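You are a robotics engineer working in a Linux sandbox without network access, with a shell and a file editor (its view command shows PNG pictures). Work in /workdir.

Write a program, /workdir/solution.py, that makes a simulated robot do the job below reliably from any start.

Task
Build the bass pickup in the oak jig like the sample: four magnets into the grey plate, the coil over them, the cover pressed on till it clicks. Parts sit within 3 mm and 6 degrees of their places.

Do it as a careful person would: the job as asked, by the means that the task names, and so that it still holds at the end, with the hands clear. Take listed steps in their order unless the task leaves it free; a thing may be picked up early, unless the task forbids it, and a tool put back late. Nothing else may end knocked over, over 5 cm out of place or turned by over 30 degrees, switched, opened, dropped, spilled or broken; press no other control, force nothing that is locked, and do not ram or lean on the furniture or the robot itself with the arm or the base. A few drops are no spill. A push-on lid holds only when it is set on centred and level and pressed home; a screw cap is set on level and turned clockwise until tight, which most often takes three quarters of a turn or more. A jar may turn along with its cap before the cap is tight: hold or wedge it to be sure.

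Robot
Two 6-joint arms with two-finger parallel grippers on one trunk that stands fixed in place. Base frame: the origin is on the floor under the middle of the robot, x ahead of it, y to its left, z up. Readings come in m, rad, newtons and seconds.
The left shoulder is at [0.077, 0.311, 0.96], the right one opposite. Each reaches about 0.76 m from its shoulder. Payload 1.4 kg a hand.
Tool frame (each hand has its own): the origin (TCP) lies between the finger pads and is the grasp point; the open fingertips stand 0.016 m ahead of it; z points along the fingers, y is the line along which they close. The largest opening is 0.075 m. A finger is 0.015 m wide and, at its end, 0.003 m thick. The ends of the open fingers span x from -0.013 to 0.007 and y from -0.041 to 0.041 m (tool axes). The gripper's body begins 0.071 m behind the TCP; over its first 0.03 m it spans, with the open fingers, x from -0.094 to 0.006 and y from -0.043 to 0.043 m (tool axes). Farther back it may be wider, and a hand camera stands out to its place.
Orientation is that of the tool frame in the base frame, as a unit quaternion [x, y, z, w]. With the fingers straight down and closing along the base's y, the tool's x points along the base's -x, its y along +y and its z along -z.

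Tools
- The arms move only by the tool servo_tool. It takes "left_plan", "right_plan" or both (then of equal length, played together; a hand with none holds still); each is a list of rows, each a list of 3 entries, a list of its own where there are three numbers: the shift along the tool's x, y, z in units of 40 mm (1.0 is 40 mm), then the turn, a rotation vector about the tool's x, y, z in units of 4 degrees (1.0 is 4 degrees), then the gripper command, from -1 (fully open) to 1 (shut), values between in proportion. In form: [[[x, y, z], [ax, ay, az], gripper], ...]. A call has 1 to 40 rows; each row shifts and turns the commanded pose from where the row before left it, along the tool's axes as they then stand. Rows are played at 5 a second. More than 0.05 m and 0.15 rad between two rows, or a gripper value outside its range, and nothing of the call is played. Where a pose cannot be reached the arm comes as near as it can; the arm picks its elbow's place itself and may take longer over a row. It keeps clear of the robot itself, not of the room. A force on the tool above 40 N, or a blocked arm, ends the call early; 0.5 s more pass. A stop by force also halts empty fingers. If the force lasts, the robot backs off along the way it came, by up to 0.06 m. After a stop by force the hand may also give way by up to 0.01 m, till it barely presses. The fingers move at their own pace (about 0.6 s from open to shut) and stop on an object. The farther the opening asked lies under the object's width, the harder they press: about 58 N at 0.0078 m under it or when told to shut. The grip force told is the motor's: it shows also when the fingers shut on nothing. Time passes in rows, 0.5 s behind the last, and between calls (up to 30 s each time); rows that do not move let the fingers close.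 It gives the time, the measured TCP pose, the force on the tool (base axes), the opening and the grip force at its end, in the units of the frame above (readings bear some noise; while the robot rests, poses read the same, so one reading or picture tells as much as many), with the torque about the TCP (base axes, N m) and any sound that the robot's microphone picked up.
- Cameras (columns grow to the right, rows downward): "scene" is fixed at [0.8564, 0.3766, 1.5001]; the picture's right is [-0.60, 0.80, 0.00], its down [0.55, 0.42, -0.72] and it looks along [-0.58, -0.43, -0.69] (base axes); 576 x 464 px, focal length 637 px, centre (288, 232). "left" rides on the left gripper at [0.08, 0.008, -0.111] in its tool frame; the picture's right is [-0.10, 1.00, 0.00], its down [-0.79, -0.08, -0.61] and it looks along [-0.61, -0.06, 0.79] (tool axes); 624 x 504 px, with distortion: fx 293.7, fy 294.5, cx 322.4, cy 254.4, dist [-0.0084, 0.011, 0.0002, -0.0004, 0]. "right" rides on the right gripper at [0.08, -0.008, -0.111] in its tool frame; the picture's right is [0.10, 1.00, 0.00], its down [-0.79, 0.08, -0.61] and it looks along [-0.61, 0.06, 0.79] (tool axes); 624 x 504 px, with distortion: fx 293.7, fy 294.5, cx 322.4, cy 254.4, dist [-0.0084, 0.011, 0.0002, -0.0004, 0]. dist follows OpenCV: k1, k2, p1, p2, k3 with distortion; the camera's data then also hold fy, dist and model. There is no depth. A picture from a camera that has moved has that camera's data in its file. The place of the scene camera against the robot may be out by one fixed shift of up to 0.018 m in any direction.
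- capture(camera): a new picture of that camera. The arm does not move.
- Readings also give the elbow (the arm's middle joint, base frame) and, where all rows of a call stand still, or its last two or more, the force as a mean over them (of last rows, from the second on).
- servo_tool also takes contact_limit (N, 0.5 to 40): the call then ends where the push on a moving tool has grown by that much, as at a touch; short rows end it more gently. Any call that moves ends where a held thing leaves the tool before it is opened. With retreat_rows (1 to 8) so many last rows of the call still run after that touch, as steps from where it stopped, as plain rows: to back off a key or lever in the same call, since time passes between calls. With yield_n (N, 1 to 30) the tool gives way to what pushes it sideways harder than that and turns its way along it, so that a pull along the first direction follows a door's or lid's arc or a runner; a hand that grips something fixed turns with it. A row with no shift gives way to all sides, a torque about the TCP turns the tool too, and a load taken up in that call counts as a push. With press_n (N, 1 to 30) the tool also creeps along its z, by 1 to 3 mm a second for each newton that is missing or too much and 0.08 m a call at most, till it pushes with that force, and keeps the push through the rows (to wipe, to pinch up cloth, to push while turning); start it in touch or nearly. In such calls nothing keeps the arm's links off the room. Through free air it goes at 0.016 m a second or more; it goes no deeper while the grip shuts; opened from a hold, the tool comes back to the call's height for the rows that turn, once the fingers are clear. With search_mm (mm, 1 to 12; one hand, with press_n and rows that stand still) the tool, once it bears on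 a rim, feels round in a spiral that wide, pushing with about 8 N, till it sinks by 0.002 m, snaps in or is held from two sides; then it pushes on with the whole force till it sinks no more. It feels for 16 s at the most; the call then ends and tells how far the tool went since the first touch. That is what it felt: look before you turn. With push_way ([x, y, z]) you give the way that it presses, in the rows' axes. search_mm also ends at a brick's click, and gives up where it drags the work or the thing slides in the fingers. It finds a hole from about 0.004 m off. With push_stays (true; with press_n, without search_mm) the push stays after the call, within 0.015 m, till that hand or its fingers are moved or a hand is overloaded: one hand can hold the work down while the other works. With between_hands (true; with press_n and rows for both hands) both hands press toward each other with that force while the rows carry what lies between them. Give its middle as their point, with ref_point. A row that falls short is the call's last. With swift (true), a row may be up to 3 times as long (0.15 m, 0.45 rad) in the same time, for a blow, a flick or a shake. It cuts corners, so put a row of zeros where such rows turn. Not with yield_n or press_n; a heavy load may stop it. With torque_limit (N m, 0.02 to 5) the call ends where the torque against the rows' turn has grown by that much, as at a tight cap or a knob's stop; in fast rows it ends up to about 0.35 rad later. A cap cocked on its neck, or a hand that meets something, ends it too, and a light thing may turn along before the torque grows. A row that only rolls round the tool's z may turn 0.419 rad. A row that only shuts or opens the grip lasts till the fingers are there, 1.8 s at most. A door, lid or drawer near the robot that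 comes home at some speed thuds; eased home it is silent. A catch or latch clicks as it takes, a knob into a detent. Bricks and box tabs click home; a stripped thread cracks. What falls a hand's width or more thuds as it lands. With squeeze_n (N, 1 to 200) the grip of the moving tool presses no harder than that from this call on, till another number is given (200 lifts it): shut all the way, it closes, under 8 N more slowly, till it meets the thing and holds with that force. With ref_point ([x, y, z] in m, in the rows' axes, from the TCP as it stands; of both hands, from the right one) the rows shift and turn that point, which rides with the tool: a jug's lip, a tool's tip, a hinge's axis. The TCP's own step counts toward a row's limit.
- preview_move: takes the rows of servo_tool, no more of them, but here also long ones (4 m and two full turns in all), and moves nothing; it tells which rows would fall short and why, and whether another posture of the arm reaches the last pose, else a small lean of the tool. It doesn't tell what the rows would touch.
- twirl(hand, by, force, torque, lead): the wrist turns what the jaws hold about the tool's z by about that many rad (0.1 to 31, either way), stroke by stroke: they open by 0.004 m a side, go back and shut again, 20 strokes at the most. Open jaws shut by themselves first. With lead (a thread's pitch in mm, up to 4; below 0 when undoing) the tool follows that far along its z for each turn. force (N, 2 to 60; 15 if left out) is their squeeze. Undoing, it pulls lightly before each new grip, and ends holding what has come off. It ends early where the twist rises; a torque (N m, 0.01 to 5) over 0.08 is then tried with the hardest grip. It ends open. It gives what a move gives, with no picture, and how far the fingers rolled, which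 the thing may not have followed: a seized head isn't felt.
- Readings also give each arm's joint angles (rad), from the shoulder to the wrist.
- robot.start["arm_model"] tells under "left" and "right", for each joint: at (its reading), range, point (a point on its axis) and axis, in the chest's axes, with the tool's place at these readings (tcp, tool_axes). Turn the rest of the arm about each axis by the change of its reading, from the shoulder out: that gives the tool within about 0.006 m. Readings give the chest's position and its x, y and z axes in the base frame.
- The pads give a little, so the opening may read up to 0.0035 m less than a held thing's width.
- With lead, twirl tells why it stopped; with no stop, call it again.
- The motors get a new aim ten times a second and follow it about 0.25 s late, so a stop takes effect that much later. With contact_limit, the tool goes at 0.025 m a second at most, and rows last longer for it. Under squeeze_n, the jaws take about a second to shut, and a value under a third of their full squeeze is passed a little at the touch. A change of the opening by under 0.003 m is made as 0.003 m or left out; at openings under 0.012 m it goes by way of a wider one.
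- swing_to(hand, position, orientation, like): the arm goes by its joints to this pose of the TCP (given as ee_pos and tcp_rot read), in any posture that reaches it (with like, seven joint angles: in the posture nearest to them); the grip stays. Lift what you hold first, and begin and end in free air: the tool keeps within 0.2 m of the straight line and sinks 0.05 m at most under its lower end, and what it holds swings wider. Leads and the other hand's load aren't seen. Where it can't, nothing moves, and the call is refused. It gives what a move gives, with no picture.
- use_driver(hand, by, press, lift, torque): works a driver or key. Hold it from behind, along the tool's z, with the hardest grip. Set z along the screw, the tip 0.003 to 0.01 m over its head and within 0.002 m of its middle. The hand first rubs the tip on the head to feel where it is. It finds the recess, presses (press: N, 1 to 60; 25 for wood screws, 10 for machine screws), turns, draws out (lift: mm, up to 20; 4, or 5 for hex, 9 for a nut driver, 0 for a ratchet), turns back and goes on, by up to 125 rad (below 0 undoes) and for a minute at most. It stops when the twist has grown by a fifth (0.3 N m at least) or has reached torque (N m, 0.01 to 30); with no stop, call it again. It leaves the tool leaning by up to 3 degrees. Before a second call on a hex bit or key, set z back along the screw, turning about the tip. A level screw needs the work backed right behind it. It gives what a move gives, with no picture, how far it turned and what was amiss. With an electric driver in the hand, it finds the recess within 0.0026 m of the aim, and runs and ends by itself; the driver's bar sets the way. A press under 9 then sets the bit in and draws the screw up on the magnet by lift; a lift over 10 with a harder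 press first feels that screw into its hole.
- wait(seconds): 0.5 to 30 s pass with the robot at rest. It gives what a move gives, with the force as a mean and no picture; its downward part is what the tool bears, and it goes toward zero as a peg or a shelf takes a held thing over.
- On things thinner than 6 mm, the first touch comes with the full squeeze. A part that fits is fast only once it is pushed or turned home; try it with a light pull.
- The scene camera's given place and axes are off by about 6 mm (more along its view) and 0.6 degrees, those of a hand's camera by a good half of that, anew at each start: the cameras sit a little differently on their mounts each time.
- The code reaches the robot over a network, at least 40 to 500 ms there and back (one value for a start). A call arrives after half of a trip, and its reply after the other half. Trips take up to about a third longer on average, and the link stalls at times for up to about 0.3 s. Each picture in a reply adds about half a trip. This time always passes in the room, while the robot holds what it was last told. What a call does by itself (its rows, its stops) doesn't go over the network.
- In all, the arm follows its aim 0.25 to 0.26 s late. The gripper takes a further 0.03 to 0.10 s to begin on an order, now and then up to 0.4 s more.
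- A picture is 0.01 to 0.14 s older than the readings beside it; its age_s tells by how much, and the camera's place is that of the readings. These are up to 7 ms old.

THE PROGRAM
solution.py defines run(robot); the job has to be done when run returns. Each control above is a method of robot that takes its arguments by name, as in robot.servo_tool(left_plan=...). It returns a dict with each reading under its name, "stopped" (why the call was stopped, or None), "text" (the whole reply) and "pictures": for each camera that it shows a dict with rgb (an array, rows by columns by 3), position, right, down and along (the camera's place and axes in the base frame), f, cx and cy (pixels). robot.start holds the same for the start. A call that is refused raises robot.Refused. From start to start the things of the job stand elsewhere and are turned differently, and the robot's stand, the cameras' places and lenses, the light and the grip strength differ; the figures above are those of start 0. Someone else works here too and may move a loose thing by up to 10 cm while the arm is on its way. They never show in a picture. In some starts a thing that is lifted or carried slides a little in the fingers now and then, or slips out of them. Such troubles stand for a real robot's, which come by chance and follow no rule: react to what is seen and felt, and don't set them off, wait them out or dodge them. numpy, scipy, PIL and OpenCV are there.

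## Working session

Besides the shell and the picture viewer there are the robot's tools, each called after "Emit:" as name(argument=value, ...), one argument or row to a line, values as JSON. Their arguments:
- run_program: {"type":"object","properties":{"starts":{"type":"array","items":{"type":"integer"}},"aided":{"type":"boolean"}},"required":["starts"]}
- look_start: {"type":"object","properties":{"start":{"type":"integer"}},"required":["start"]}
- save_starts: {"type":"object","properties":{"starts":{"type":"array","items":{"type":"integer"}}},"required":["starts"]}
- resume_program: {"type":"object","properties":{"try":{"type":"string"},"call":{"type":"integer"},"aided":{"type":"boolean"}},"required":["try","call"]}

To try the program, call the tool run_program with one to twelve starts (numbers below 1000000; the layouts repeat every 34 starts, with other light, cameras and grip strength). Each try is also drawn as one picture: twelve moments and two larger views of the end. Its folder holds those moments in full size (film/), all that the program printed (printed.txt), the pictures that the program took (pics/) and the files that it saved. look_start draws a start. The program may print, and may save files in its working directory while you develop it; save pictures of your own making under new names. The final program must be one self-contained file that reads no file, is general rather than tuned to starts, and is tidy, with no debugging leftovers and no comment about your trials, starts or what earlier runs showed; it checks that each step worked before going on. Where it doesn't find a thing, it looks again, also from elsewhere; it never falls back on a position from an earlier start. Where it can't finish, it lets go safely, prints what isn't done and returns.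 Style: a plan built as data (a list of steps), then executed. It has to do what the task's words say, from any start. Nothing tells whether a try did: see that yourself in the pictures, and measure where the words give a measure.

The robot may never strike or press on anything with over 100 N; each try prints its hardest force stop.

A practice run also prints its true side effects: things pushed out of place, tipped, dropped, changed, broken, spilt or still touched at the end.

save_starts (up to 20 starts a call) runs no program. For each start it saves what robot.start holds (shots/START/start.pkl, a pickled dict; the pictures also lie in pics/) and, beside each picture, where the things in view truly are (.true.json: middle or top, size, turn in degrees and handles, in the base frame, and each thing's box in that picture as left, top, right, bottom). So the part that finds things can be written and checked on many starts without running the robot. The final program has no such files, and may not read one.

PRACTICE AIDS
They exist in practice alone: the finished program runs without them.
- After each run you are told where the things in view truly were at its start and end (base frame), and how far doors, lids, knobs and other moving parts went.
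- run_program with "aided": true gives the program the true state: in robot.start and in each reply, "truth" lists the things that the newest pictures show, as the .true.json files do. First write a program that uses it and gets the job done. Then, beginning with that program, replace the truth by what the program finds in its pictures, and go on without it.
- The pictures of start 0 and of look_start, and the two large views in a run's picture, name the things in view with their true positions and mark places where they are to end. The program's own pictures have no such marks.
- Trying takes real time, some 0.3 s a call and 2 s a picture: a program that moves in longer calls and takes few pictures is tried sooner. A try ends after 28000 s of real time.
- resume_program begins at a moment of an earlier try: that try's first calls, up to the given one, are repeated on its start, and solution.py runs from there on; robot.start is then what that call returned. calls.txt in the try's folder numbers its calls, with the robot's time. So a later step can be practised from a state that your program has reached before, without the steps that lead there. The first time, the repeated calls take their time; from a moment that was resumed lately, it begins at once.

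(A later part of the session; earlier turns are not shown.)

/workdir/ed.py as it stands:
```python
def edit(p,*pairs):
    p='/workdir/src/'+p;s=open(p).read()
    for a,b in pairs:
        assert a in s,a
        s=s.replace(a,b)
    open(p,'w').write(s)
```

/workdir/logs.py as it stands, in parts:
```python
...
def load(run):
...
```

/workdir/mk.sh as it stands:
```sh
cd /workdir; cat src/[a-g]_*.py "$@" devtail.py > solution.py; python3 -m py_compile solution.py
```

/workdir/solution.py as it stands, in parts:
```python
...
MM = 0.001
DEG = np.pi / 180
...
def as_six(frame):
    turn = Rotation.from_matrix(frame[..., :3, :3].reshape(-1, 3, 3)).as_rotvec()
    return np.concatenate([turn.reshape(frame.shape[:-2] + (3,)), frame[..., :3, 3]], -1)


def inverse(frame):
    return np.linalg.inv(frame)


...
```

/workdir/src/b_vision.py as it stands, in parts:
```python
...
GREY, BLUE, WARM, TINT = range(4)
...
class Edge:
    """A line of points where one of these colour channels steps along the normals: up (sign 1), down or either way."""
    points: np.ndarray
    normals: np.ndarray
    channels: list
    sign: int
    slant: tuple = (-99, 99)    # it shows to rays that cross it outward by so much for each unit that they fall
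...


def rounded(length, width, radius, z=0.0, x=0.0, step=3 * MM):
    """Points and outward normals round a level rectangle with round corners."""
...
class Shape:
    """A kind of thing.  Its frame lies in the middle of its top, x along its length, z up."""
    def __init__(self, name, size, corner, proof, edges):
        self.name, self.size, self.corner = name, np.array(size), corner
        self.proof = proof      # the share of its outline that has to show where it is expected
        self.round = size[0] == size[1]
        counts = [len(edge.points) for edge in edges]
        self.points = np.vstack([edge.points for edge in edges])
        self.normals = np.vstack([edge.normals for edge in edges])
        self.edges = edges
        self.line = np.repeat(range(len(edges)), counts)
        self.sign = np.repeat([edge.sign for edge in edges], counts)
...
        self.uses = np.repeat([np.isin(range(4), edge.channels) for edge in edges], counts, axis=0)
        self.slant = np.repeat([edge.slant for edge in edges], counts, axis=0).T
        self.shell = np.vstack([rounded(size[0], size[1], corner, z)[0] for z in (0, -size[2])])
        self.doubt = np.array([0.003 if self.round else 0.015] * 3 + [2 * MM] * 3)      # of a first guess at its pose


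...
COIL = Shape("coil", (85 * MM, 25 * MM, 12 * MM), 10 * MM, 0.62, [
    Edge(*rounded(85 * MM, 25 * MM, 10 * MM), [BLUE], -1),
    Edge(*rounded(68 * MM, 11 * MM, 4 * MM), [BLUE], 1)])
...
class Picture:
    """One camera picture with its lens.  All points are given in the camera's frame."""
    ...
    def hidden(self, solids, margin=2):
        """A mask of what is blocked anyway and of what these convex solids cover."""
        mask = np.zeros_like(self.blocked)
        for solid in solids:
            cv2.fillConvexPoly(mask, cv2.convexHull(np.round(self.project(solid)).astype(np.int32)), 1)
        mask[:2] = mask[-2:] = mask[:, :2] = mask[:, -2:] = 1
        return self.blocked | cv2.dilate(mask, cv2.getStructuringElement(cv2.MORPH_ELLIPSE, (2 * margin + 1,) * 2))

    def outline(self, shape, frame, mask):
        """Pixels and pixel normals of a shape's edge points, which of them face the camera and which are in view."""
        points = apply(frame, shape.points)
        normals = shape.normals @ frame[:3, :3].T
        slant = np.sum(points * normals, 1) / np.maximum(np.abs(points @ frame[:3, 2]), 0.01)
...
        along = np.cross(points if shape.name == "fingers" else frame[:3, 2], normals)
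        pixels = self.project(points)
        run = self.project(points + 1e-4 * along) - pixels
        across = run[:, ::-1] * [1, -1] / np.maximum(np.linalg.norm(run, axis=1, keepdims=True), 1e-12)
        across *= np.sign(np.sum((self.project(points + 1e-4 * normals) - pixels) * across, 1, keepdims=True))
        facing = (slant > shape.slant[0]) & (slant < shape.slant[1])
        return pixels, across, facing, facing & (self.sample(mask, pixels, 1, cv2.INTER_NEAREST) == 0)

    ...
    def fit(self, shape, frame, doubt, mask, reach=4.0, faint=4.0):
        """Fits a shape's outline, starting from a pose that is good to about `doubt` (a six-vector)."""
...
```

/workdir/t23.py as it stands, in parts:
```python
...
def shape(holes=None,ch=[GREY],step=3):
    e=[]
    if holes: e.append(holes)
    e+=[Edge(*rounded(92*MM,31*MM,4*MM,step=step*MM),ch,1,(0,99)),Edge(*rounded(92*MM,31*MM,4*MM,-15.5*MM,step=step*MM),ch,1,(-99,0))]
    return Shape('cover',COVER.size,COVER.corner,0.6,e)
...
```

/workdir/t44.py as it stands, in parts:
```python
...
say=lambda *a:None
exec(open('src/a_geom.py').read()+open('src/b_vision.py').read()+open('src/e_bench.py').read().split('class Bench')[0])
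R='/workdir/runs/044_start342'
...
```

```bash
cd /workdir && python3 - <<'P'
from ed import edit
edit('b_vision.py',
('''    slant: tuple = (-99, 99)    # it shows to rays that cross it outward by so much for each unit that they fall
''','''    slant: tuple = (-99, 99)    # it shows to rays that cross it outward by so much for each unit that they fall
    rim: float = 0.0            # height of a side face under it that looks like the top
'''),
('''        self.sign = np.repeat([edge.sign for edge in edges], counts)
''','''        self.sign = np.repeat([edge.sign for edge in edges], counts)
        self.rim = np.repeat([edge.rim for edge in edges], counts)
'''),
('''        along = np.cross(points if shape.name''','''        slant = np.sum(points * normals, 1) / np.maximum(np.abs(points @ frame[:3, 2]), 0.01)
        points -= np.outer(shape.rim * (slant < 0), frame[:3, 2])
        along = np.cross(points if shape.name'''),
('''keepdims=True))
        slant = np.sum(points * normals, 1) / np.maximum(np.abs(points @ frame[:3, 2]), 0.01)
''','''keepdims=True))
'''))
P
sh mk.sh; cat > t60.py <<'P'
import glob,pickle,sys,numpy as np
G={'__name__':'sol'};exec(open('solution.py').read(),G);globals().update({k:v for k,v in G.items() if k[:2]!='__'})
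np.set_printoptions(precision=1,suppress=True,linewidth=200,sign=' ',floatmode='fixed')
def data(name,most=5):
    TN={'coil':'copper coil','cover':'black pickup cover'}[name];D=[]
    for f in sorted(glob.glob('held/*.pkl')):
        R=[o for o in pickle.load(open(f,'rb')) if o['name']==name]
        for pk in sorted({o['pick'] for o in R}):
            E=[]
            for o in [o for o in R if o['pick']==pk]:
                t=[t for t in o['truth'] if t['name']==TN];mags=[m['centre'] for m in o['truth'] if m['name']=='rod magnet']
                if not t or len(mags)<4 or np.linalg.norm((o['tool']@o['seat'])[:2,3]-o['jig'][:2,3])>0.01 or (name=='cover' and '052_start275' in f): continue
                c=np.mean(mags,0);o['true']=np.array(t[0]['centre'])-[c[0],c[1],0]+np.r_[o['goal'][:2,3],0];o['tilt']=t[0]['tilt']
                o['P']=Picture(o['pic']);o['P'].blocked=o['blocked'];o['m']=o['P'].hidden([]);E.append(o)
            if E: D.append((f[5:8]+f[14:17],round(np.arcsin(inverse(E[0]['seat'])[2,0])/DEG),E[::max(1,len(E)//most)]))
    return sorted(D,key=lambda d:d[1])
def err(o,seat,shape): b=o['tool']@seat;return ((b@[0,0,-shape.size[2]/2,1])[:3]-o['true'])@b[:3,:3]*1000
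def test(D,shape,doubt=np.array([0.015]*3+[2*MM]*3)):
    A=[]
    for run,lean,E in D:
        r=[]
        for o in E:
            fr=inverse(o['mount'])@o['seat'];s=o['P'].fit(shape,fr,doubt,o['m']);s=o['P'].fit(shape,s.pose,doubt,o['m'],2.5)
            r.append(np.r_[lean,err(o,o['seat'],shape),err(o,o['mount']@s.pose,shape),s.found,as_six(inverse(fr)@s.pose)[1]/DEG])
        A.append(np.median(r,0))
    return np.array(A)
def show(tag,A):
    print(tag,'found %.3f'%A[:,7].mean(),*['| %d: x %.1f±%.1f z %.1f±%.1f'%(k.sum(),A[k,4].mean(),A[k,4].std(),A[k,6].mean(),A[k,6].std()) for k in (A[:,0]<-30,(A[:,0]>=-30)&(A[:,0]<10),A[:,0]>=10)])
def coil(t,L=85,W=25,R=10,l=68,w=11,r=4,ti=None): return Shape('coil',COIL.size,COIL.corner,0.62,[Edge(*rounded(L*MM,W*MM,R*MM),[BLUE],-1,rim=t*MM),Edge(*rounded(l*MM,w*MM,r*MM),[BLUE],1,rim=0)]) if ti==0 else Shape('coil',COIL.size,COIL.corner,0.62,[Edge(*rounded(L*MM,W*MM,R*MM),[BLUE],-1,rim=t*MM),Edge(*(lambda p,n:(p,-n))(*rounded(l*MM,w*MM,r*MM)),[BLUE],-1,rim=t*MM)])
if __name__=='__main__':
    D=data('coil')
    for t in (0,0.7,1,1.5): A=test(D,coil(t));show('rim %.1f'%t,A)
    A[:,4:7]=A[:,1:4];show('believed',A)
P
OMP_NUM_THREADS=1 python3 t60.py
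```

```text
rim 0.0 found 0.845 | 13: x -2.3±0.8 z 0.7±0.3 | 9: x -0.8±0.3 z 1.2±0.5 | 8: x -0.1±0.4 z 1.1±0.6
rim 0.7 found 0.859 | 13: x -2.2±0.6 z 1.3±0.4 | 9: x -1.2±0.4 z 1.8±0.4 | 8: x -0.1±0.4 z 1.8±0.8
rim 1.0 found 0.858 | 13: x -2.4±0.7 z 1.3±0.3 | 9: x -1.1±0.4 z 1.8±0.3 | 8: x -0.1±0.4 z 1.8±0.7
rim 1.5 found 0.847 | 13: x -2.4±0.9 z 1.3±0.4 | 9: x -1.1±0.4 z 1.7±0.4 | 8: x -0.1±0.4 z 1.8±0.7
believed found 0.847 | 13: x -0.9±1.1 z 0.5±0.6 | 9: x -0.2±0.6 z 0.1±0.4 | 8: x -0.4±1.2 z 1.1±1.7
```

```bash
cd /workdir && cp old/src_055/b_vision.py src/b_vision.py && diff -r src old/src_055 | head -150; cat mkfinal.sh; ls
```

```text
diff -r src/a_geom.py old/src_055/a_geom.py
26d25
< DRIFT = 2.5 * MM            # how far a part may go aside while it is lowered into its seat
diff -r src/d_arm.py old/src_055/d_arm.py
99,100c99,100
<     def sink(self, depth, lag=3 * MM, drift=np.inf):
<         """Creeps on downward after a descent, till the tool is held back by that lag or goes aside by that drift."""
---
>     def sink(self, depth, lag=3 * MM):
>         """Creeps on downward after a descent, till something holds the tool back by that lag."""
108,109c108
<             moved = self.calibration.tool(self.joints)[:3, 3] - start[:3, 3]
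<             if moved[2] + depth > lag or np.linalg.norm(moved[:2]) > drift:
---
>             if self.calibration.tool(self.joints)[2, 3] - (start[2, 3] - depth) > lag:
diff -r src/e_bench.py old/src_055/e_bench.py
4,5c4,5
< def hand_surface(opening, load=None):
<     """Points on the fingers, the gripper's body, its camera, the wrist and the load, in the tool frame."""
---
> def hand_surface(opening):
>     """Points on the fingers, the gripper's body, its camera and the wrist, in the tool frame."""
15c15
<     return np.vstack([np.array(points) * MM] + ([apply(load.seat, load.shape.shell)] if load else []))
---
>     return np.array(points) * MM
diff -r src/f_job.py old/src_055/f_job.py
65c65,67
<         points = hand_surface(max(arm.opening, grip or 0), arm.load)
---
>         points = hand_surface(max(arm.opening, grip or 0))
>         if arm.load:
>             points = np.vstack([points, apply(arm.load.seat, arm.load.shape.shell)])
98c100
<         for arm in arms or [arm for arm in self.arms if arm.load] or self.arms:
---
>         for arm in arms or self.arms:
100,101c102
<             aside = 0.4 if arm.load else 0      # a load fills the middle of the picture
<             rays = cameras[:, :3, :3] @ np.array([aside, -0.35, np.sqrt(1 - aside ** 2 - 0.35 ** 2)])
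---
>             rays = cameras[:, :3, :3] @ np.array([0, -0.35, 0.937])
105c106
<             gaps = self.bench.gaps(tools, hand_surface(arm.opening, arm.load), self.things).min(-1)
---
>             gaps = self.bench.gaps(tools, hand_surface(arm.opening), self.things).min(-1)
116c117
<         self.travel(arm, joints, None if arm.load else 20 * MM)
---
>         self.travel(arm, joints, 20 * MM)
512a514,515
>         self.travel(arm, arm.along(target(max(entry.hover, 18 * MM) + 12 * MM)))
>         self.observe(arm)
514,516d516
<             if turn == 0 or shape is COIL:
<                 self.travel(arm, arm.along(target(max(entry.hover, 18 * MM) + 12 * MM)))
<                 self.observe(arm)
520,523c520,521
<             while patience > 0 and (height := over_seat()) > 2 * MM and not -1 * MM < height - entry.first < 2.5 * MM:
<                 arm.sink(height + 2 * MM, entry.urge, DRIFT)
<                 if over_seat() > entry.first and np.linalg.norm((miss() - aimed)[:, :2].mean(0)) > DRIFT:
<                     break
---
>             while patience > 0 and (height := over_seat()) > 2 * MM and abs(height - entry.first) > 2.5 * MM:
>                 arm.sink(height + 2 * MM, entry.urge)
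536,538c534
<             arm.rise(20 * MM if shape is COIL else 10 * MM)
<             if shape is COIL:
<                 self.check_magnets()
---
>             arm.rise(10 * MM)
540,546d535
< 
<     def check_magnets(self):
<         """Makes sure that the coil has left the magnets upright; another try would topple one that leans."""
<         self.inspect(set(range(4)))
<         say('  check', {k: (inverse(self.seat(k)) @ t.pose)[:2, 3].round(4) * 1000 for k, t in self.fitted.items()})  # DEV
<         if self.cocked or len(self.fitted) < 4:
<             raise Trouble("not all magnets stand upright any more")
cat src/[a-g]_*.py | grep -v '# DEV$' > solution.py
python3 - <<'P'
import ast,re
s=open('solution.py').read()
ast.parse(s)
print(len(s.splitlines()),'lines; say:',len(re.findall(r'\bsay\(',s)),'DEV:',s.count('DEV'),'truth:',s.count('truth'),'open(',s.count('open('),'longest',max(map(len,s.splitlines())))
P
__pycache__
a.txt
b.txt
cal1.pkl
cal1.py
cal2.pkl
cal2.py
cal3.py
cal4.py
cov.pkl
crop.py
devlib.py
devtail.py
drp.sh
dump.py
dump2.py
e1.py
e2.py
e3.py
e34.py
e35.py
e36.py
e37.py
e38.py
e39.py
e40.py
e41.py
e42.py
e43.py
e44.py
e45.py
e46.py
e47.py
ed.py
edge_301.pkl
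edge_302.pkl
edgeshape.py
ev.py
exp2.py
exp3.py
exp4.py
exp5.py
fing.pkl
fing1.py
fsheet.py
grab.py
held
inh.pkl
inhand.py
kin.py
logs.py
mk.sh
mkfinal.sh
old
pics
q1.py
rep.py
replay.py
rp
rp2.sh
rpA
rpB
rpt.sh
runs
scan.py
scan2.py
sheet.py
shots
shots.py
side.py
solution.py
src
start0
t1.py
t10.py
t11.py
t12.py
t13.py
t14.py
t15.py
t16.py
t17.py
t18.py
t19.py
t2.py
t20.py
t21.py
t22.py
t23.py
t24.py
t25.py
t26.py
t27.py
t28.py
t3.py
t30.py
t31.py
t32.py
t33.py
t34.py
t36.py
t37.py
t38.py
t39.py
t4.py
t40.py
t41.py
t42.py
t43.py
t44.py
t45.py
t46.pkl
t46.py
t47.py
t48.py
t49.pkl
t49.py
t5.py
t50.py
t51.py
t52.py
t53.py
t54.py
t55.py
t56.py
t57.py
t58.py
t59.py
t6.py
t60.py
t7.py
t8.py
t9.py
tries.sh
truth.py
view
vis0.py
x1.py
x10.py
x2.py
x3.py
x4.py
x5.py
x6.py
x7.py
x8.py
x9.py
```

```bash
cd /workdir && sh mkfinal.sh && cp solution.py old/sol_062_final.py && rm -rf old/src_062 && cp -r src old/src_062 && cat src/f_job.py
```

```text
1686 lines; say: 0 DEV: 0 truth: 0 open( 0 longest 125

# ---------------------------------------------------------------- looking about

PARTS = {COIL: 1, COVER: 1, MAGNET: 4}
SEATS = {0: MAGNET, 1: MAGNET, 2: MAGNET, 3: MAGNET, "coil": COIL, "cover": COVER}
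OVERVIEWS = (((0.43, 0.28, -90), (0.41, 0.2, 0), (0.43, 0.12, 90), (0.43, 0.0, 70)),       # x, y outward, yaw of the hand
             ((0.52, 0.3, 60), (0.33, 0.26, -60), (0.33, 0.08, -30), (0.5, 0.14, -50)))


class Lookout:
    """Moves the arms over the bench, and keeps track of what is on it."""

    def __init__(self, robot):
        self.robot = robot
        self.arms = [Arm(robot, hand) for hand in HANDS]
        self.world, self.bench = World(), Bench(self.arms[0].chain.points[0])
        self.jig = self.sample = None
        self.loose = []         # parts that lie about
        self.put = {}           # parts that were put into the jig, by their seats
        self.fitted = {}        # those of them that showed there at the last look
        self.working = None     # the arm that is over the bench

    @property
    def things(self):
        return [thing for thing in (self.jig, self.sample, *self.loose, *self.fitted.values()) if thing]

    @property
    def fallen(self):
        return [thing for thing in self.loose if thing.askew]

    @property
    def cocked(self):
        """The holes in which a magnet leans so far that the coil would not go over it."""
        holes = [] if "coil" in self.fitted else list(self.fitted)
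        return [hole for hole in holes if np.linalg.norm(self.fitted[hole].xy - self.seat(hole)[:2, 3]) > 2.2 * MM]

    def seat(self, name):
        """Where a part belongs."""
        shape = SEATS[name]
        if shape is MAGNET:
            return self.jig.pose @ pose((HOLES[name], 0, shape.size[2] - HOLE_DEPTH))
        holes = apply(self.jig.pose, np.outer(HOLES, (1, 0, 0)))[:, :2]
        offsets = np.array([self.put[hole].xy if hole in self.put else holes[hole] for hole in range(4)]) - holes
        offsets[np.linalg.norm(offsets, axis=1) > 1.5 * MM] = 0     # an upright magnet cannot be so far off
        common = np.median(offsets, 0)      # the plate has play in the jig, a magnet hardly any in the plate
        tops = holes + np.clip(offsets, common - 0.6 * MM, common + 0.6 * MM)
        along = HOLES @ tops
        return level((*tops.mean(0), PLATE + shape.size[2]), np.arctan2(along[1], along[0]))

    def seated(self, name):
        """A part as it lies when it has just been put into this seat."""
        return Thing(SEATS[name], raised(self.seat(name), PROUD if name == "cover" else 0))

    def missing(self, shape):
        """How many things of this shape are not accounted for."""
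        return PARTS.get(shape, 1) - sum(thing.shape is shape for thing in self.things)

    def forget(self, thing):
        self.loose = [other for other in self.loose if other is not thing]
        self.put, self.fitted = ({name: other for name, other in seats.items() if other is not thing}
                                 for seats in (self.put, self.fitted))

    def travel(self, arm, goal, grip=None):
        """Goes to these joint angles in an arch that is high enough for all that is in the way."""
        points = hand_surface(max(arm.opening, grip or 0), arm.load)
        share = (1 - np.cos(np.linspace(0, np.pi, 25)))[:, None] / 2
        arch = np.sqrt(np.sin(np.pi * share)) * [0, -1, 0, 0, 0, 0]
        paths = np.array([arm.joints + (goal - arm.joints) * share + height * arch for height in np.arange(0, 0.6, 0.05)])
        paths = np.clip(paths, arm.chain.low + 0.01, arm.chain.high - 0.01)
        tools = arm.calibration.tool(paths)
        gaps = self.bench.gaps(tools, points, self.things).min(-1)
        run = np.r_[0, np.cumsum(np.linalg.norm(np.diff(apply(tools[0], points), axis=0), axis=-1).max(-1))]
        wanted = np.minimum(25 * MM, np.minimum(gaps[0, 0] + 0.3 * run, gaps[0, -1] + 0.3 * (run[-1] - run)))
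        path = paths[np.argmax(np.minimum((gaps - wanted).min(-1), -1 * MM))]
        path = path[[4, 8, 12, 16, 20, 24]] if run[-1] > 40 * MM else path[[12, 24]]
        way = np.clip((path[-1] - path[-2]) / 0.01, -1, 1)
        path[-1] += np.abs(way) * arm.leads(way)
        arm.play(path, grip, rest=2)

    def park(self, arm):
        side = np.sign(arm.chain.points[0, 1])
        self.travel(arm, arm.chain.solve(level((0.22, 0.47 * side, 1.0)) @ pointing_down()), None if arm.load else 20 * MM)
        arm.swing(arm.aim)
        self.working = None

    def call_in(self, arm):
        """Makes way for this arm."""
        if self.working not in (None, arm):
            self.park(self.working)
        self.working = arm

    def look_at(self, point, distance, arms=None, yaw=None, earlier=(), target=None):
        """Points a hand camera steeply at a spot, from another side than the earlier views; yaw is a wish for the hand."""
        yaws, leans, further = (grid.ravel() for grid in np.meshgrid(
            np.arange(-150, 151, 15) * DEG, np.arange(-40, 41, 10) * DEG, (0, 0.2)))
        self.bench.map(self.things)
        options = []
        for arm in arms or [arm for arm in self.arms if arm.load] or self.arms:
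            cameras = level((0, 0, 0), yaws) @ pointing_down(leans) @ arm.calibration.mount
            aside = 0.4 if arm.load else 0      # a load fills the middle of the picture
            rays = cameras[:, :3, :3] @ np.array([aside, -0.35, np.sqrt(1 - aside ** 2 - 0.35 ** 2)])
            cameras[:, :3, 3] = point - distance * (1 + further[:, None]) * rays
            tools = cameras @ inverse(arm.calibration.mount)
            joints = arm.calibration.joints(tools)
            gaps = self.bench.gaps(tools, hand_surface(arm.opening, arm.load), self.things).min(-1)
            cost = np.arccos(-rays[:, 2]) + 2 * further + 0.25 * (arm is not self.working)
            cost += 0 if yaw is None else 0.5 * np.abs(yaws - yaw)
            for view in earlier:
                cost += np.exp(-np.sum((cameras - view.camera)[:, :3, 3] ** 2, 1) / (0.4 * distance) ** 2)
            cost[(arm.chain.room(joints) < 0.08) | (gaps < 20 * MM)] = np.inf
            options.append((cost.min(), arm, joints[cost.argmin()]))
        cost, arm, joints = min(options, key=lambda option: option[0])
        if not np.isfinite(cost):
            return None
        self.call_in(arm)
        self.travel(arm, joints, None if arm.load else 20 * MM)
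        return self.observe(arm, target=target, reach=20 * MM)

    def mask(self, view, thing, load=None):
        """What the hand, its load and taller things hide of a thing."""
        seen, floor = inverse(view.camera), thing.top + thing.shape.points[:, 2].min()
        solids = [apply(inverse(view.calibration.mount) @ load.seat, load.shape.shell)] if load else []
        for other in self.things:
            shell = apply(seen, np.maximum(apply(other.pose, other.shape.shell), [-np.inf, -np.inf, floor]))
            if other.top > thing.top + 0.5 * MM and shell[:, 2].min() > 0.02:
                solids.append(shell)
        return view.picture.hidden(solids)

    def spot(self, view, thing, reach, load=None):
        """Looks for a thing near its known place: None if that is out of view, else its sighting or False."""
        picture, in_jig = view.picture, thing.top > PLATE + 10 * MM and not thing.askew
        shape = COVER_IN_JIG if in_jig and thing.shape is COVER else thing.shape
        frame = inverse(view.camera) @ thing.pose
        distance = np.linalg.norm(frame[:3, 3])
        if distance > 0.45 or view.camera[2, 3] - thing.top < 0.2 * distance or frame[2, 3] < 0.5 * distance:
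            return None
        mask = self.mask(view, thing, load)
        _, _, facing, visible = picture.outline(shape, frame, mask)
        if visible.sum() < (0.2 if shape is JIG else 0.6) * facing.sum():
            return None
        if reach and not in_jig:
            yaws = [0] if shape.round else np.arange(-6, 7, 3) * DEG
            matches = [match for match in picture.search(shape, frame, (reach, reach), yaws, mask) if match[0] > 0.4]
            if not matches:
                return False
            frame = max(matches, key=lambda match: match[0] - 0.2 * np.linalg.norm((match[1] - frame)[:3, 3]) / reach)[1]
        doubt = shape.doubt * (3 if thing.askew else 1)
        starts = frame @ COVER_PLAY if shape is COVER_IN_JIG else [frame]
        sighting = max((picture.fit(shape, start, doubt, mask) for start in starts), key=lambda fit: fit.found)
        proof = shape.proof if in_jig or thing in self.things else 0.86 if shape.round else 0.78
        return sighting if sighting.found > proof else False

    def sight(self, view, thing, reach, load=None):
        """Measures a thing in a view, and tells whether it shows there."""
        sighting = thing not in view.sightings and self.spot(view, thing, reach, load)
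        if sighting:
            self.world.accept(view, thing, sighting)
        return thing in view.sightings

    def observe(self, arm, loose=1.0, target=None, reach=14 * MM):
        """Takes a picture and measures the known things in it; a target is sought within the given reach."""
        view = arm.look(loose)
        steady = sum(other.calibration is view.calibration and self.jig in other.sightings for other in self.world.views) > 2
        for thing in self.things + ([] if target in self.things + [None] else [target]):
            if self.jig and (view.sightings or thing is not self.sample):
                span = (0 if steady else 25 * MM) if thing is self.jig else reach if thing is target else 7 * MM
                self.sight(view, thing, span, arm.load)
        arm.stray = view.stray
        if view.sightings and not arm.load:
            self.bench.carve(view)
        return view

    def find_jig(self, views):
        """Searches the whole bench for the jig."""
        centre = level((0.5, 0, PLATE))
        for view in views:
            picture, mask = view.picture, view.picture.hidden([])
            for _, frame, scale in picture.search(JIG, inverse(view.camera) @ centre, (0.22, 0.33),
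                                                  np.arange(0, 180, 5) * DEG, mask, (0.94, 1, 1.06), 1.6 * MM)[:3]:
                frame[:3, 3] /= scale
                sighting = picture.fit(JIG, frame, np.array([0.05] * 3 + [5 * MM] * 3), mask, 5)
                if sighting.seen > 0.8 and sighting.found > 0.82:
                    frame = view.camera @ sighting.pose
                    self.jig = Thing(JIG, level((*frame[:2, 3], PLATE), yaw_of(frame) % np.pi))
                    self.world.accept(view, self.jig, sighting)
                    return

    def anchor(self, view):
        """Measures the jig in a view whose pose is still rough."""
        picture, mask = view.picture, view.picture.hidden([])
        for _, frame, scale in picture.search(JIG, inverse(view.camera) @ self.jig.pose, (45 * MM, 45 * MM),
                                              np.arange(-9, 10, 3) * DEG, mask, np.arange(0.88, 1.13, 0.04))[:1]:
            frame[:3, 3] /= scale
            sighting = picture.fit(JIG, frame, np.array([0.05] * 3 + [5 * MM] * 3), mask, 5)
            if sighting.seen > 0.7 and sighting.found > 0.8:
                self.world.accept(view, self.jig, sighting)

    def overview(self, arm, spots):
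        side = np.sign(arm.chain.points[0, 1])
        views = [self.look_at(np.array([x, y * side, PLATE]), 0.29, [arm], yaw * side * DEG) for x, y, yaw in spots]
        return [view for view in views if view]

    def calibrate(self):
        """Finds the jig and calibrates both arms on it and on their own fingers; gives the views taken."""
        for arm in self.arms:
            arm.find_fingers(Picture(self.robot.start["pictures"][arm.hand]))
            self.park(arm)
        views = {arm: [] for arm in self.arms}
        for spots, arm in itertools.product(OVERVIEWS, self.arms):
            if not self.jig or not views[arm]:
                new = self.overview(arm, spots)
                for view in new:
                    arm.find_fingers(view.picture)
                views[arm] += new
                if not self.jig:
                    self.find_jig(new)
        if not self.jig:
            raise Trouble("the jig is nowhere to be seen")
        for arm in self.arms[::-1]:
            close = []
            for distance in (0.25, 0.22):
                close += filter(None, [self.look_at(self.jig.pose[:3, 3], distance, [arm], earlier=close)])
            views[arm] += close
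            for view in views[arm][::-1]:
                if self.jig not in view.sightings:
                    self.anchor(view)
                self.bench.carve(view)
        return sum(views.values(), [])

    def hints(self, view, shape):
        """What looks like a thing of this shape on the bench, each as (how much so, its pose to the camera)."""
        if shape not in view.hints:
            picture, mask = view.picture, view.picture.hidden([])
            region = level((*self.jig.xy + [-0.06, 0.03], TABLE + shape.size[2]))
            yaws = [0] if shape.round else np.arange(0, 180, 4) * DEG
            view.hints[shape] = []
            for score, frame, _ in picture.search(shape, inverse(view.camera) @ region, (0.22, 0.35), yaws, mask)[:14]:
                if score > 0.45 and np.linalg.norm(frame[:3, 3]) < 0.45:
                    sighting = picture.fit(shape, frame, shape.doubt, mask)
                    dull = shape is MAGNET and not picture.bright_disc(sighting.pose)
                    view.hints[shape].append((score * sighting.found ** 2 * sighting.seen * (0.3 if dull else 1), frame))
        return view.hints[shape]

    def confirm(self, thing, views, looks=2, arms=None):
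        """Looks at a thing from close by, and if it does not show, from elsewhere; the views join the given ones."""
        own = []
        for _ in range(looks):
            view = self.look_at(thing.pose[:3, 3], 0.19 if thing.shape.round else 0.22, arms, earlier=own, target=thing)
            if view:
                own.append(view)
                views.append(view)
                if thing in view.sightings:
                    return True
        return False

    def may_lean(self, thing):
        """Whether a part that was lost on the way seems to touch another thing, so that it need not lie level."""
        foot = apply(thing.pose, thing.shape.shell) * [1, 1, 0]
        gap = min(self.bench.gap(other, foot).min() for other in self.things)
        return self.put and not thing.shape.round and gap < 3 * MM

    def find(self, shape, views):
        """Checks the likeliest places in these views till no thing of this shape is missing."""
        failed = []
        while self.missing(shape) > 0 and len(failed) < 3:
            hints = [(rating, Thing(shape, view.camera @ frame))
                     for view in views for rating, frame in self.hints(view, shape)]
            hints = [(rating, thing) for rating, thing in hints
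< truncated lines 270-479 >
...shape

        def target(height=0.0):
            return raised(frame @ posture.turn @ inverse(arm.load.seat), height)

        self.travel(arm, arm.along(target(28 * MM)))
        self.aim_at(arm, lambda: target(9 * MM), arm.load.seat[None, :3, 3], 4 * MM, 2)
        arm.sink(14 * MM)
        rest = arm.tool @ arm.load.seat
        thing = Thing(shape, level((*rest[:2, 3], frame[2, 3]), yaw_of(rest)))
        self.release(arm, posture.opening)
        self.loose.append(thing)
        if thing not in self.observe(arm, target=thing).sightings and not self.confirm(thing, []):
            raise Trouble(f"the {shape.name} does not stand where it was put down")
        return thing

    def insert(self, way, name):
        """Lowers the part that the hand holds into its seat, and lets go."""
        arm, shape = way.arm, way.arm.load.shape
        entry = ENTRIES[shape]
        ends = apply(arm.load.seat, np.outer((-1, 1), (0 if shape.round else HOLES[-1], 0, 0)) - [0, 0, shape.size[2]])
        hunt = Hunt(way.grasp)

        def target(height):
            seat = self.seat(name)
            if shape is COVER:      # it has to fit over the coil as well as over the magnets
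                seat = seat @ motion(as_six(inverse(seat) @ self.put["coil"].pose) * [0, 0, 0.6, 0.4, 0.6, 0])
            return raised(seat @ way.put.turn @ pose((*hunt.offset, 0)) @ inverse(arm.load.seat), height)

        def miss():
            return apply(arm.tool, ends) - apply(target(0), ends)

        def over_seat():
            return miss()[:, 2].mean()

        for turn in range(6):
            if turn == 0 or shape is COIL:
                self.travel(arm, arm.along(target(max(entry.hover, 18 * MM) + 12 * MM)))
                self.observe(arm)
            self.aim_at(arm, lambda: target(entry.hover), ends, 0.9 * MM, 5)
            aimed, patience = miss(), 3
            # Where the part stops short of its seat but not on the rim, a joint may only have stuck.
            while patience > 0 and (height := over_seat()) > 2 * MM and not -1 * MM < height - entry.first < 2.5 * MM:
                arm.sink(height + 2 * MM, entry.urge, DRIFT)
                if over_seat() > entry.first and np.linalg.norm((miss() - aimed)[:, :2].mean(0)) > DRIFT:
                    break
                if over_seat() > height - 1 * MM:
                    patience = patience - 1 if height > entry.first + 4.5 * MM else 0
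            self.observe(arm, 3)
            say('  over seat', over_seat() * 1000, miss().mean(0) * 1000 + [0, 0, 0], hunt.offset * 1000, np.linalg.norm(miss()[:, :2], axis=1).max().round(4) * 1000)  # DEV
            # The cover has more play on the coil than on the magnets.
            off_centre = shape is COVER and np.linalg.norm(miss()[:, :2], axis=1).max() > 1.2 * MM
            if over_seat() > entry.first - 2.5 * MM:
                hunt.rule_out(np.mean([aimed, miss()], 1) @ (self.seat(name) @ way.put.turn)[:3, :2])
            elif not off_centre or turn > 2:
                self.release(arm, way.put.opening)
                return
            arm.relax()
            arm.rise(20 * MM if shape is COIL else 10 * MM)
            if shape is COIL:
                self.check_magnets()
        raise Trouble(f"the {shape.name} does not go in")

    def check_magnets(self):
        """Makes sure that the coil has left the magnets upright; another try would topple one that leans."""
        self.inspect(set(range(4)))
        say('  check', {k: (inverse(self.seat(k)) @ t.pose)[:2, 3].round(4) * 1000 for k, t in self.fitted.items()})  # DEV
        if self.cocked or len(self.fitted) < 4:
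            raise Trouble("not all magnets stand upright any more")

    def fit(self, name):
        """Brings a part into this seat, by way of a better place to take it from if need be."""
        shape, seat = SEATS[name], self.seat(name)
        self.bench.map(self.things)
        choices = [(self.transfer(thing, thing.pose, seat), thing) for thing in self.loose if thing.shape is shape]
        if not choices:
            raise Trouble(f"no {shape.name} is at hand")
        way, thing = min(choices, key=lambda choice: choice[0].cost)
        say('direct', [round(float(c[0].cost), 2) for c in choices])  # DEV
        if way.cost > 3.5 and (moved := self.shift(thing, seat, way.cost - 1.5)):
            thing, way = moved, self.transfer(moved, moved.pose, self.seat(name))
        self.place(thing, way, name)

    def shift(self, thing, seat, worth=np.inf):
        """Puts a part down where it is easier to take to its seat, if both moves cost less than that is worth."""
        relays = [(self.transfer(thing, thing.pose, spot), self.transfer(thing, spot, seat), spot)
                  for spot in self.free_spots(thing.shape, [other for other in self.things if other is not thing])]
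        relays = [(cost, first, spot) for first, second, spot in relays if (cost := first.cost + second.cost) < worth]
        if not relays:
            return None
        _, way, spot = min(relays, key=lambda relay: relay[0])
        say('relay', _, way.cost, way.arm.hand, way.hold.width, 'lean %.0f' % (np.arcsin(way.grasp[2, 0]) / DEG), (way.grasp @ [0, 0, 0.011, 1])[:3] * 1000, way.take.turn[2, 1] / DEG, spot[:3, 3])  # DEV
        self.pick(thing, way)
        return self.set_down(way.arm, spot, way.put)

    def lay_flat(self):
        """Lifts a part that lies askew onto the bench, and looks at what was under it."""
        thing = self.fallen[0]
        self.bench.map(self.things)
        if not self.shift(thing, self.seat(thing.shape.name)):
            raise Trouble(f"neither arm can take hold of the {thing.shape.name} where it has fallen")
        self.take_stock()

    def straighten(self):
        """Draws a magnet that leans out of its hole, and sets it in anew."""
        hole = self.cocked[0]
        magnet, seat = self.fitted[hole], self.seat(hole)
        rim = (inverse(magnet.pose) @ raised(seat, PLATE - seat[2, 3]))[:3, 3]
        lean = pose(turn=np.cross(rim / np.linalg.norm(rim), (0, 0, 1)))
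        say('STRAIGHTEN', hole, rim * 1000, as_six(lean)[:3] / DEG)  # DEV
        self.bench.map(self.things)
        way = self.transfer(magnet, magnet.pose @ lean, seat)
        way.take.turn = lean @ way.take.turn
        self.place(magnet, way, hole)

    def place(self, thing, way, name):
        """Takes a part into this seat, and checks that it and the parts before it show in their seats."""
        shape, seat = thing.shape, self.seat(name)  # DEV
        if not np.isfinite(way.cost):
            raise Trouble(f"neither arm can bring the {thing.shape.name} to the jig")
        say('FIT', shape.name, name, way.arm.hand, 'cost %.2f %.2f %.2f' % (way.cost, way.take.cost, way.put.cost), 'lean %.0f yaws %.0f %.0f tilt %.0f %.0f' % (np.arcsin(way.grasp[2, 0]) / DEG, yaw_of(thing.pose @ way.take.turn) / DEG, yaw_of(seat @ way.put.turn) / DEG, way.take.turn[2, 1] / DEG, way.put.turn[2, 1] / DEG), way.take.opening, way.put.opening)  # DEV
        self.pick(thing, way)
        self.insert(way, name)
        self.fitted[name] = self.put[name] = self.seated(name)
        wanted = set(self.fitted)
        self.inspect(wanted)
        seen = wanted <= set(self.fitted)  # DEV
        for k, t in self.fitted.items(): say('  fitted', k, seen, (inverse(self.jig.pose) @ t.pose)[:3, 3] * 1000, round((t.state[2] - self.jig.state[2]) / DEG, 1))  # DEV
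        if not wanted <= set(self.fitted):
            raise Trouble(f"after the {thing.shape.name} went in, not all parts show in their seats")

    def cover_centred(self):
        """Whether the holes of the cover lie over the magnets, so that it can go home."""
        if self.clicked or self.jammed or "cover" not in self.fitted:
            return self.clicked
        holes = np.outer(HOLES, (1, 0, 0))
        off = apply(self.fitted["cover"].pose, holes) - apply(self.seat("cover"), holes)
        say('  cover off', np.linalg.norm(off[:, :2], axis=1).max() * 1000)  # DEV
        return np.linalg.norm(off[:, :2], axis=1).max() < 1.5 * MM

    def reseat_cover(self):
        """Lifts the cover off the magnets and sets it on anew."""
        cover = self.fitted["cover"]
        self.place(cover, self.transfer(cover, cover.pose, self.seat("cover")), "cover")
        self.jammed = False
        if not self.cover_centred():
            raise Trouble("the cover is not centred on the magnets")

    def press_posture(self):
        """The arm, tool pose, opening and way to push with which the cover is pressed with the least strain."""
        cover = self.fitted["cover"]
        yaws, leans, slants = (grid.ravel() for grid in np.meshgrid(
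            np.arange(0, 360, 15) * DEG, np.r_[-40:-4:4, 6:31:6] * DEG, (0, 0.1, 0.2)))
        spans = np.arange(7, 21) * MM
        xs, ys = np.abs(np.outer(np.sin(yaws), spans)), np.abs(np.outer(np.cos(yaws), spans))
        land = np.minimum(np.hypot(xs[..., None] - HOLES, ys[..., None]).min(-1) - 5 * MM, COVER.size[1] / 2 - ys)
        openings = 2 * spans[land.argmax(1)] - 3 * MM
        tips = np.outer(np.sign(leans), (-6 * MM, 0, 0)) + [0, 0, 16 * MM]
        tools = cover.pose @ level((0, 0, 0), yaws) @ pointing_down(leans) @ pose(-tips)
        others = [thing for thing in (self.sample, *self.loose) if thing]
        gaps = self.bench.gaps(tools, hand_surface(30 * MM), others).min(-1)
        options = []
        for arm in self.arms:
            outward = (cover.pose[:3, 3] - arm.chain.points[0]) * [1, 1, 0]
            pushes = np.outer(slants, outward / np.linalg.norm(outward)) - [0, 0, 1]
            joints = arm.calibration.joints(tools)
            room = np.minimum(arm.chain.room(joints), arm.chain.room(arm.calibration.joints(raised(tools, 28 * MM))) + 0.03)
            strain = 25 * arm.give(np.nan_to_num(joints), tips, (pushes[:, None] @ tools[:, :3, :3])[:, 0]) / arm.MOST_GIVE
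            cost = (np.sum(strain ** 2, 1) + 5 * slants ** 2 + (1 - np.minimum(room / 0.25, 1)) ** 2
                    + 0.3 * self.presses * self.chance.random(len(yaws)))
            best = np.where((room > 0.03) & (gaps > 10 * MM), cost, np.inf).argmin()
            if room[best] > 0.03 and gaps[best] > 10 * MM:
                stance = inverse(cover.pose) @ tools[best]
                options.append((cost[best], arm, stance, openings[best], tips[best], pushes[best]))
                say('press option', arm.hand, round(cost[best], 2), yaws[best] / DEG, leans[best] / DEG, slants[best], openings[best], strain[best], room[best])  # DEV
        if not options:
            raise Trouble("neither arm can press on the cover")
        return min(options, key=lambda option: option[0])[1:]

    def press_cover(self):
        """Presses on the cover beside the magnets, harder and harder, till it clicks."""
        cover = self.fitted["cover"]
        arm, stance, opening, tip, push = self.press_posture()
        self.presses += 1
        self.call_in(arm)
        self.travel(arm, arm.along(raised(cover.pose @ stance, 25 * MM)), opening)
        self.aim_at(arm, lambda: raised(cover.pose @ stance, 9 * MM), tip[None], 1.5 * MM, 3)
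        arm.sink(15 * MM)
        try:
            for force in (10, 16, 20, 23, 25, 33):
                arm.press(tip, force * push)
                say('  press', force, arm.reply.get(arm.hand + '_mean force'), (inverse(cover.pose) @ arm.tool @ np.r_[tip, 1])[:3] * 1000)  # DEV
                if "snap" in arm.heard:
                    break
            arm.play([arm.joints], pace=0.4, rest=1)
        finally:
            self.clicked = "snap" in arm.heard
            self.jammed = not self.clicked
        arm.rise(30 * MM)
        if not self.clicked:
            raise Trouble("the cover does not click")

    def let_go(self):
        """Puts down what a hand still holds, and lifts it clear of the bench."""
        arm = self.working
        if arm:
            arm.relax()
            if not arm.load:
                arm.play(grip=max(arm.opening, 20 * MM), rest=4)
            arm.rise(30 * MM)
            if arm.load:
                shape, grasp = arm.load.shape, inverse(arm.load.seat)
                options = [(spot, *postures(arm, self.bench, self.things, arm.load.hold, spot, grasp[None]))
                           for spot in self.free_spots(shape, self.things)]
                options = [(spot, posture) for spot, posture in options if np.isfinite(posture.cost)]
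                if not options:
                    raise Trouble(f"there is no room to put the {shape.name} down")
                self.set_down(arm, *min(options, key=lambda option: option[1].cost))

    def withdraw(self):
        if self.working:
            self.park(self.working)
        self.clear = True

    def recover(self):
        self.setbacks += 1
        self.let_go()
        if self.order and not self.clicked:
            self.take_stock()


# ---------------------------------------------------------------- the plan

@dataclass
class Step:
    name: str
    work: Callable
    done: Callable


def plan(job):
    def filled(number):
        return job.order is not None and job.order[number] in job.fitted

    return [
        Step("find the jig and the parts", job.survey, lambda: job.order is not None),
        Step("lay a fallen part flat", job.lay_flat, lambda: not job.fallen),
        Step("stand a leaning magnet upright", job.straighten, lambda: not job.cocked),
        *(Step(f"set magnet {number + 1} into the plate", lambda number=number: job.fit(job.order[number]),
               lambda number=number: filled(number)) for number in range(4)),
        Step("lay the coil over the magnets", lambda: job.fit("coil"), lambda: "coil" in job.fitted),
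        Step("set the cover on", lambda: job.fit("cover"), lambda: "cover" in job.fitted),
        Step("centre the cover", job.reseat_cover, job.cover_centred),
        Step("press the cover till it clicks", job.press_cover, lambda: job.clicked),
        Step("take the hands clear", job.withdraw, lambda: job.clear),
    ]


def attempt(robot, work):
    """Does some work; tells whether that went without trouble."""
    try:
        work()
    except (Trouble, robot.Refused, ValueError) as trouble:
        print("Trouble:", trouble)
        say('TROUBLE', trouble)  # DEV
        return False
    return True


def run(robot):
    job = Job(robot)
    steps = plan(job)
    failures = Counter()
    while pending := [step for step in steps if not step.done()]:
        step = pending[0]
        say('STEP', step.name)  # DEV
        if attempt(robot, step.work) and step.done():
            job.setbacks = 0
            continue
        failures[step.name] += 1
        if failures[step.name] > RETRIES:
            attempt(robot, job.let_go)
            attempt(robot, job.withdraw)
            print("Not done:", "; ".join(step.name for step in steps if not step.done()))
            return
        attempt(robot, job.recover)
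```

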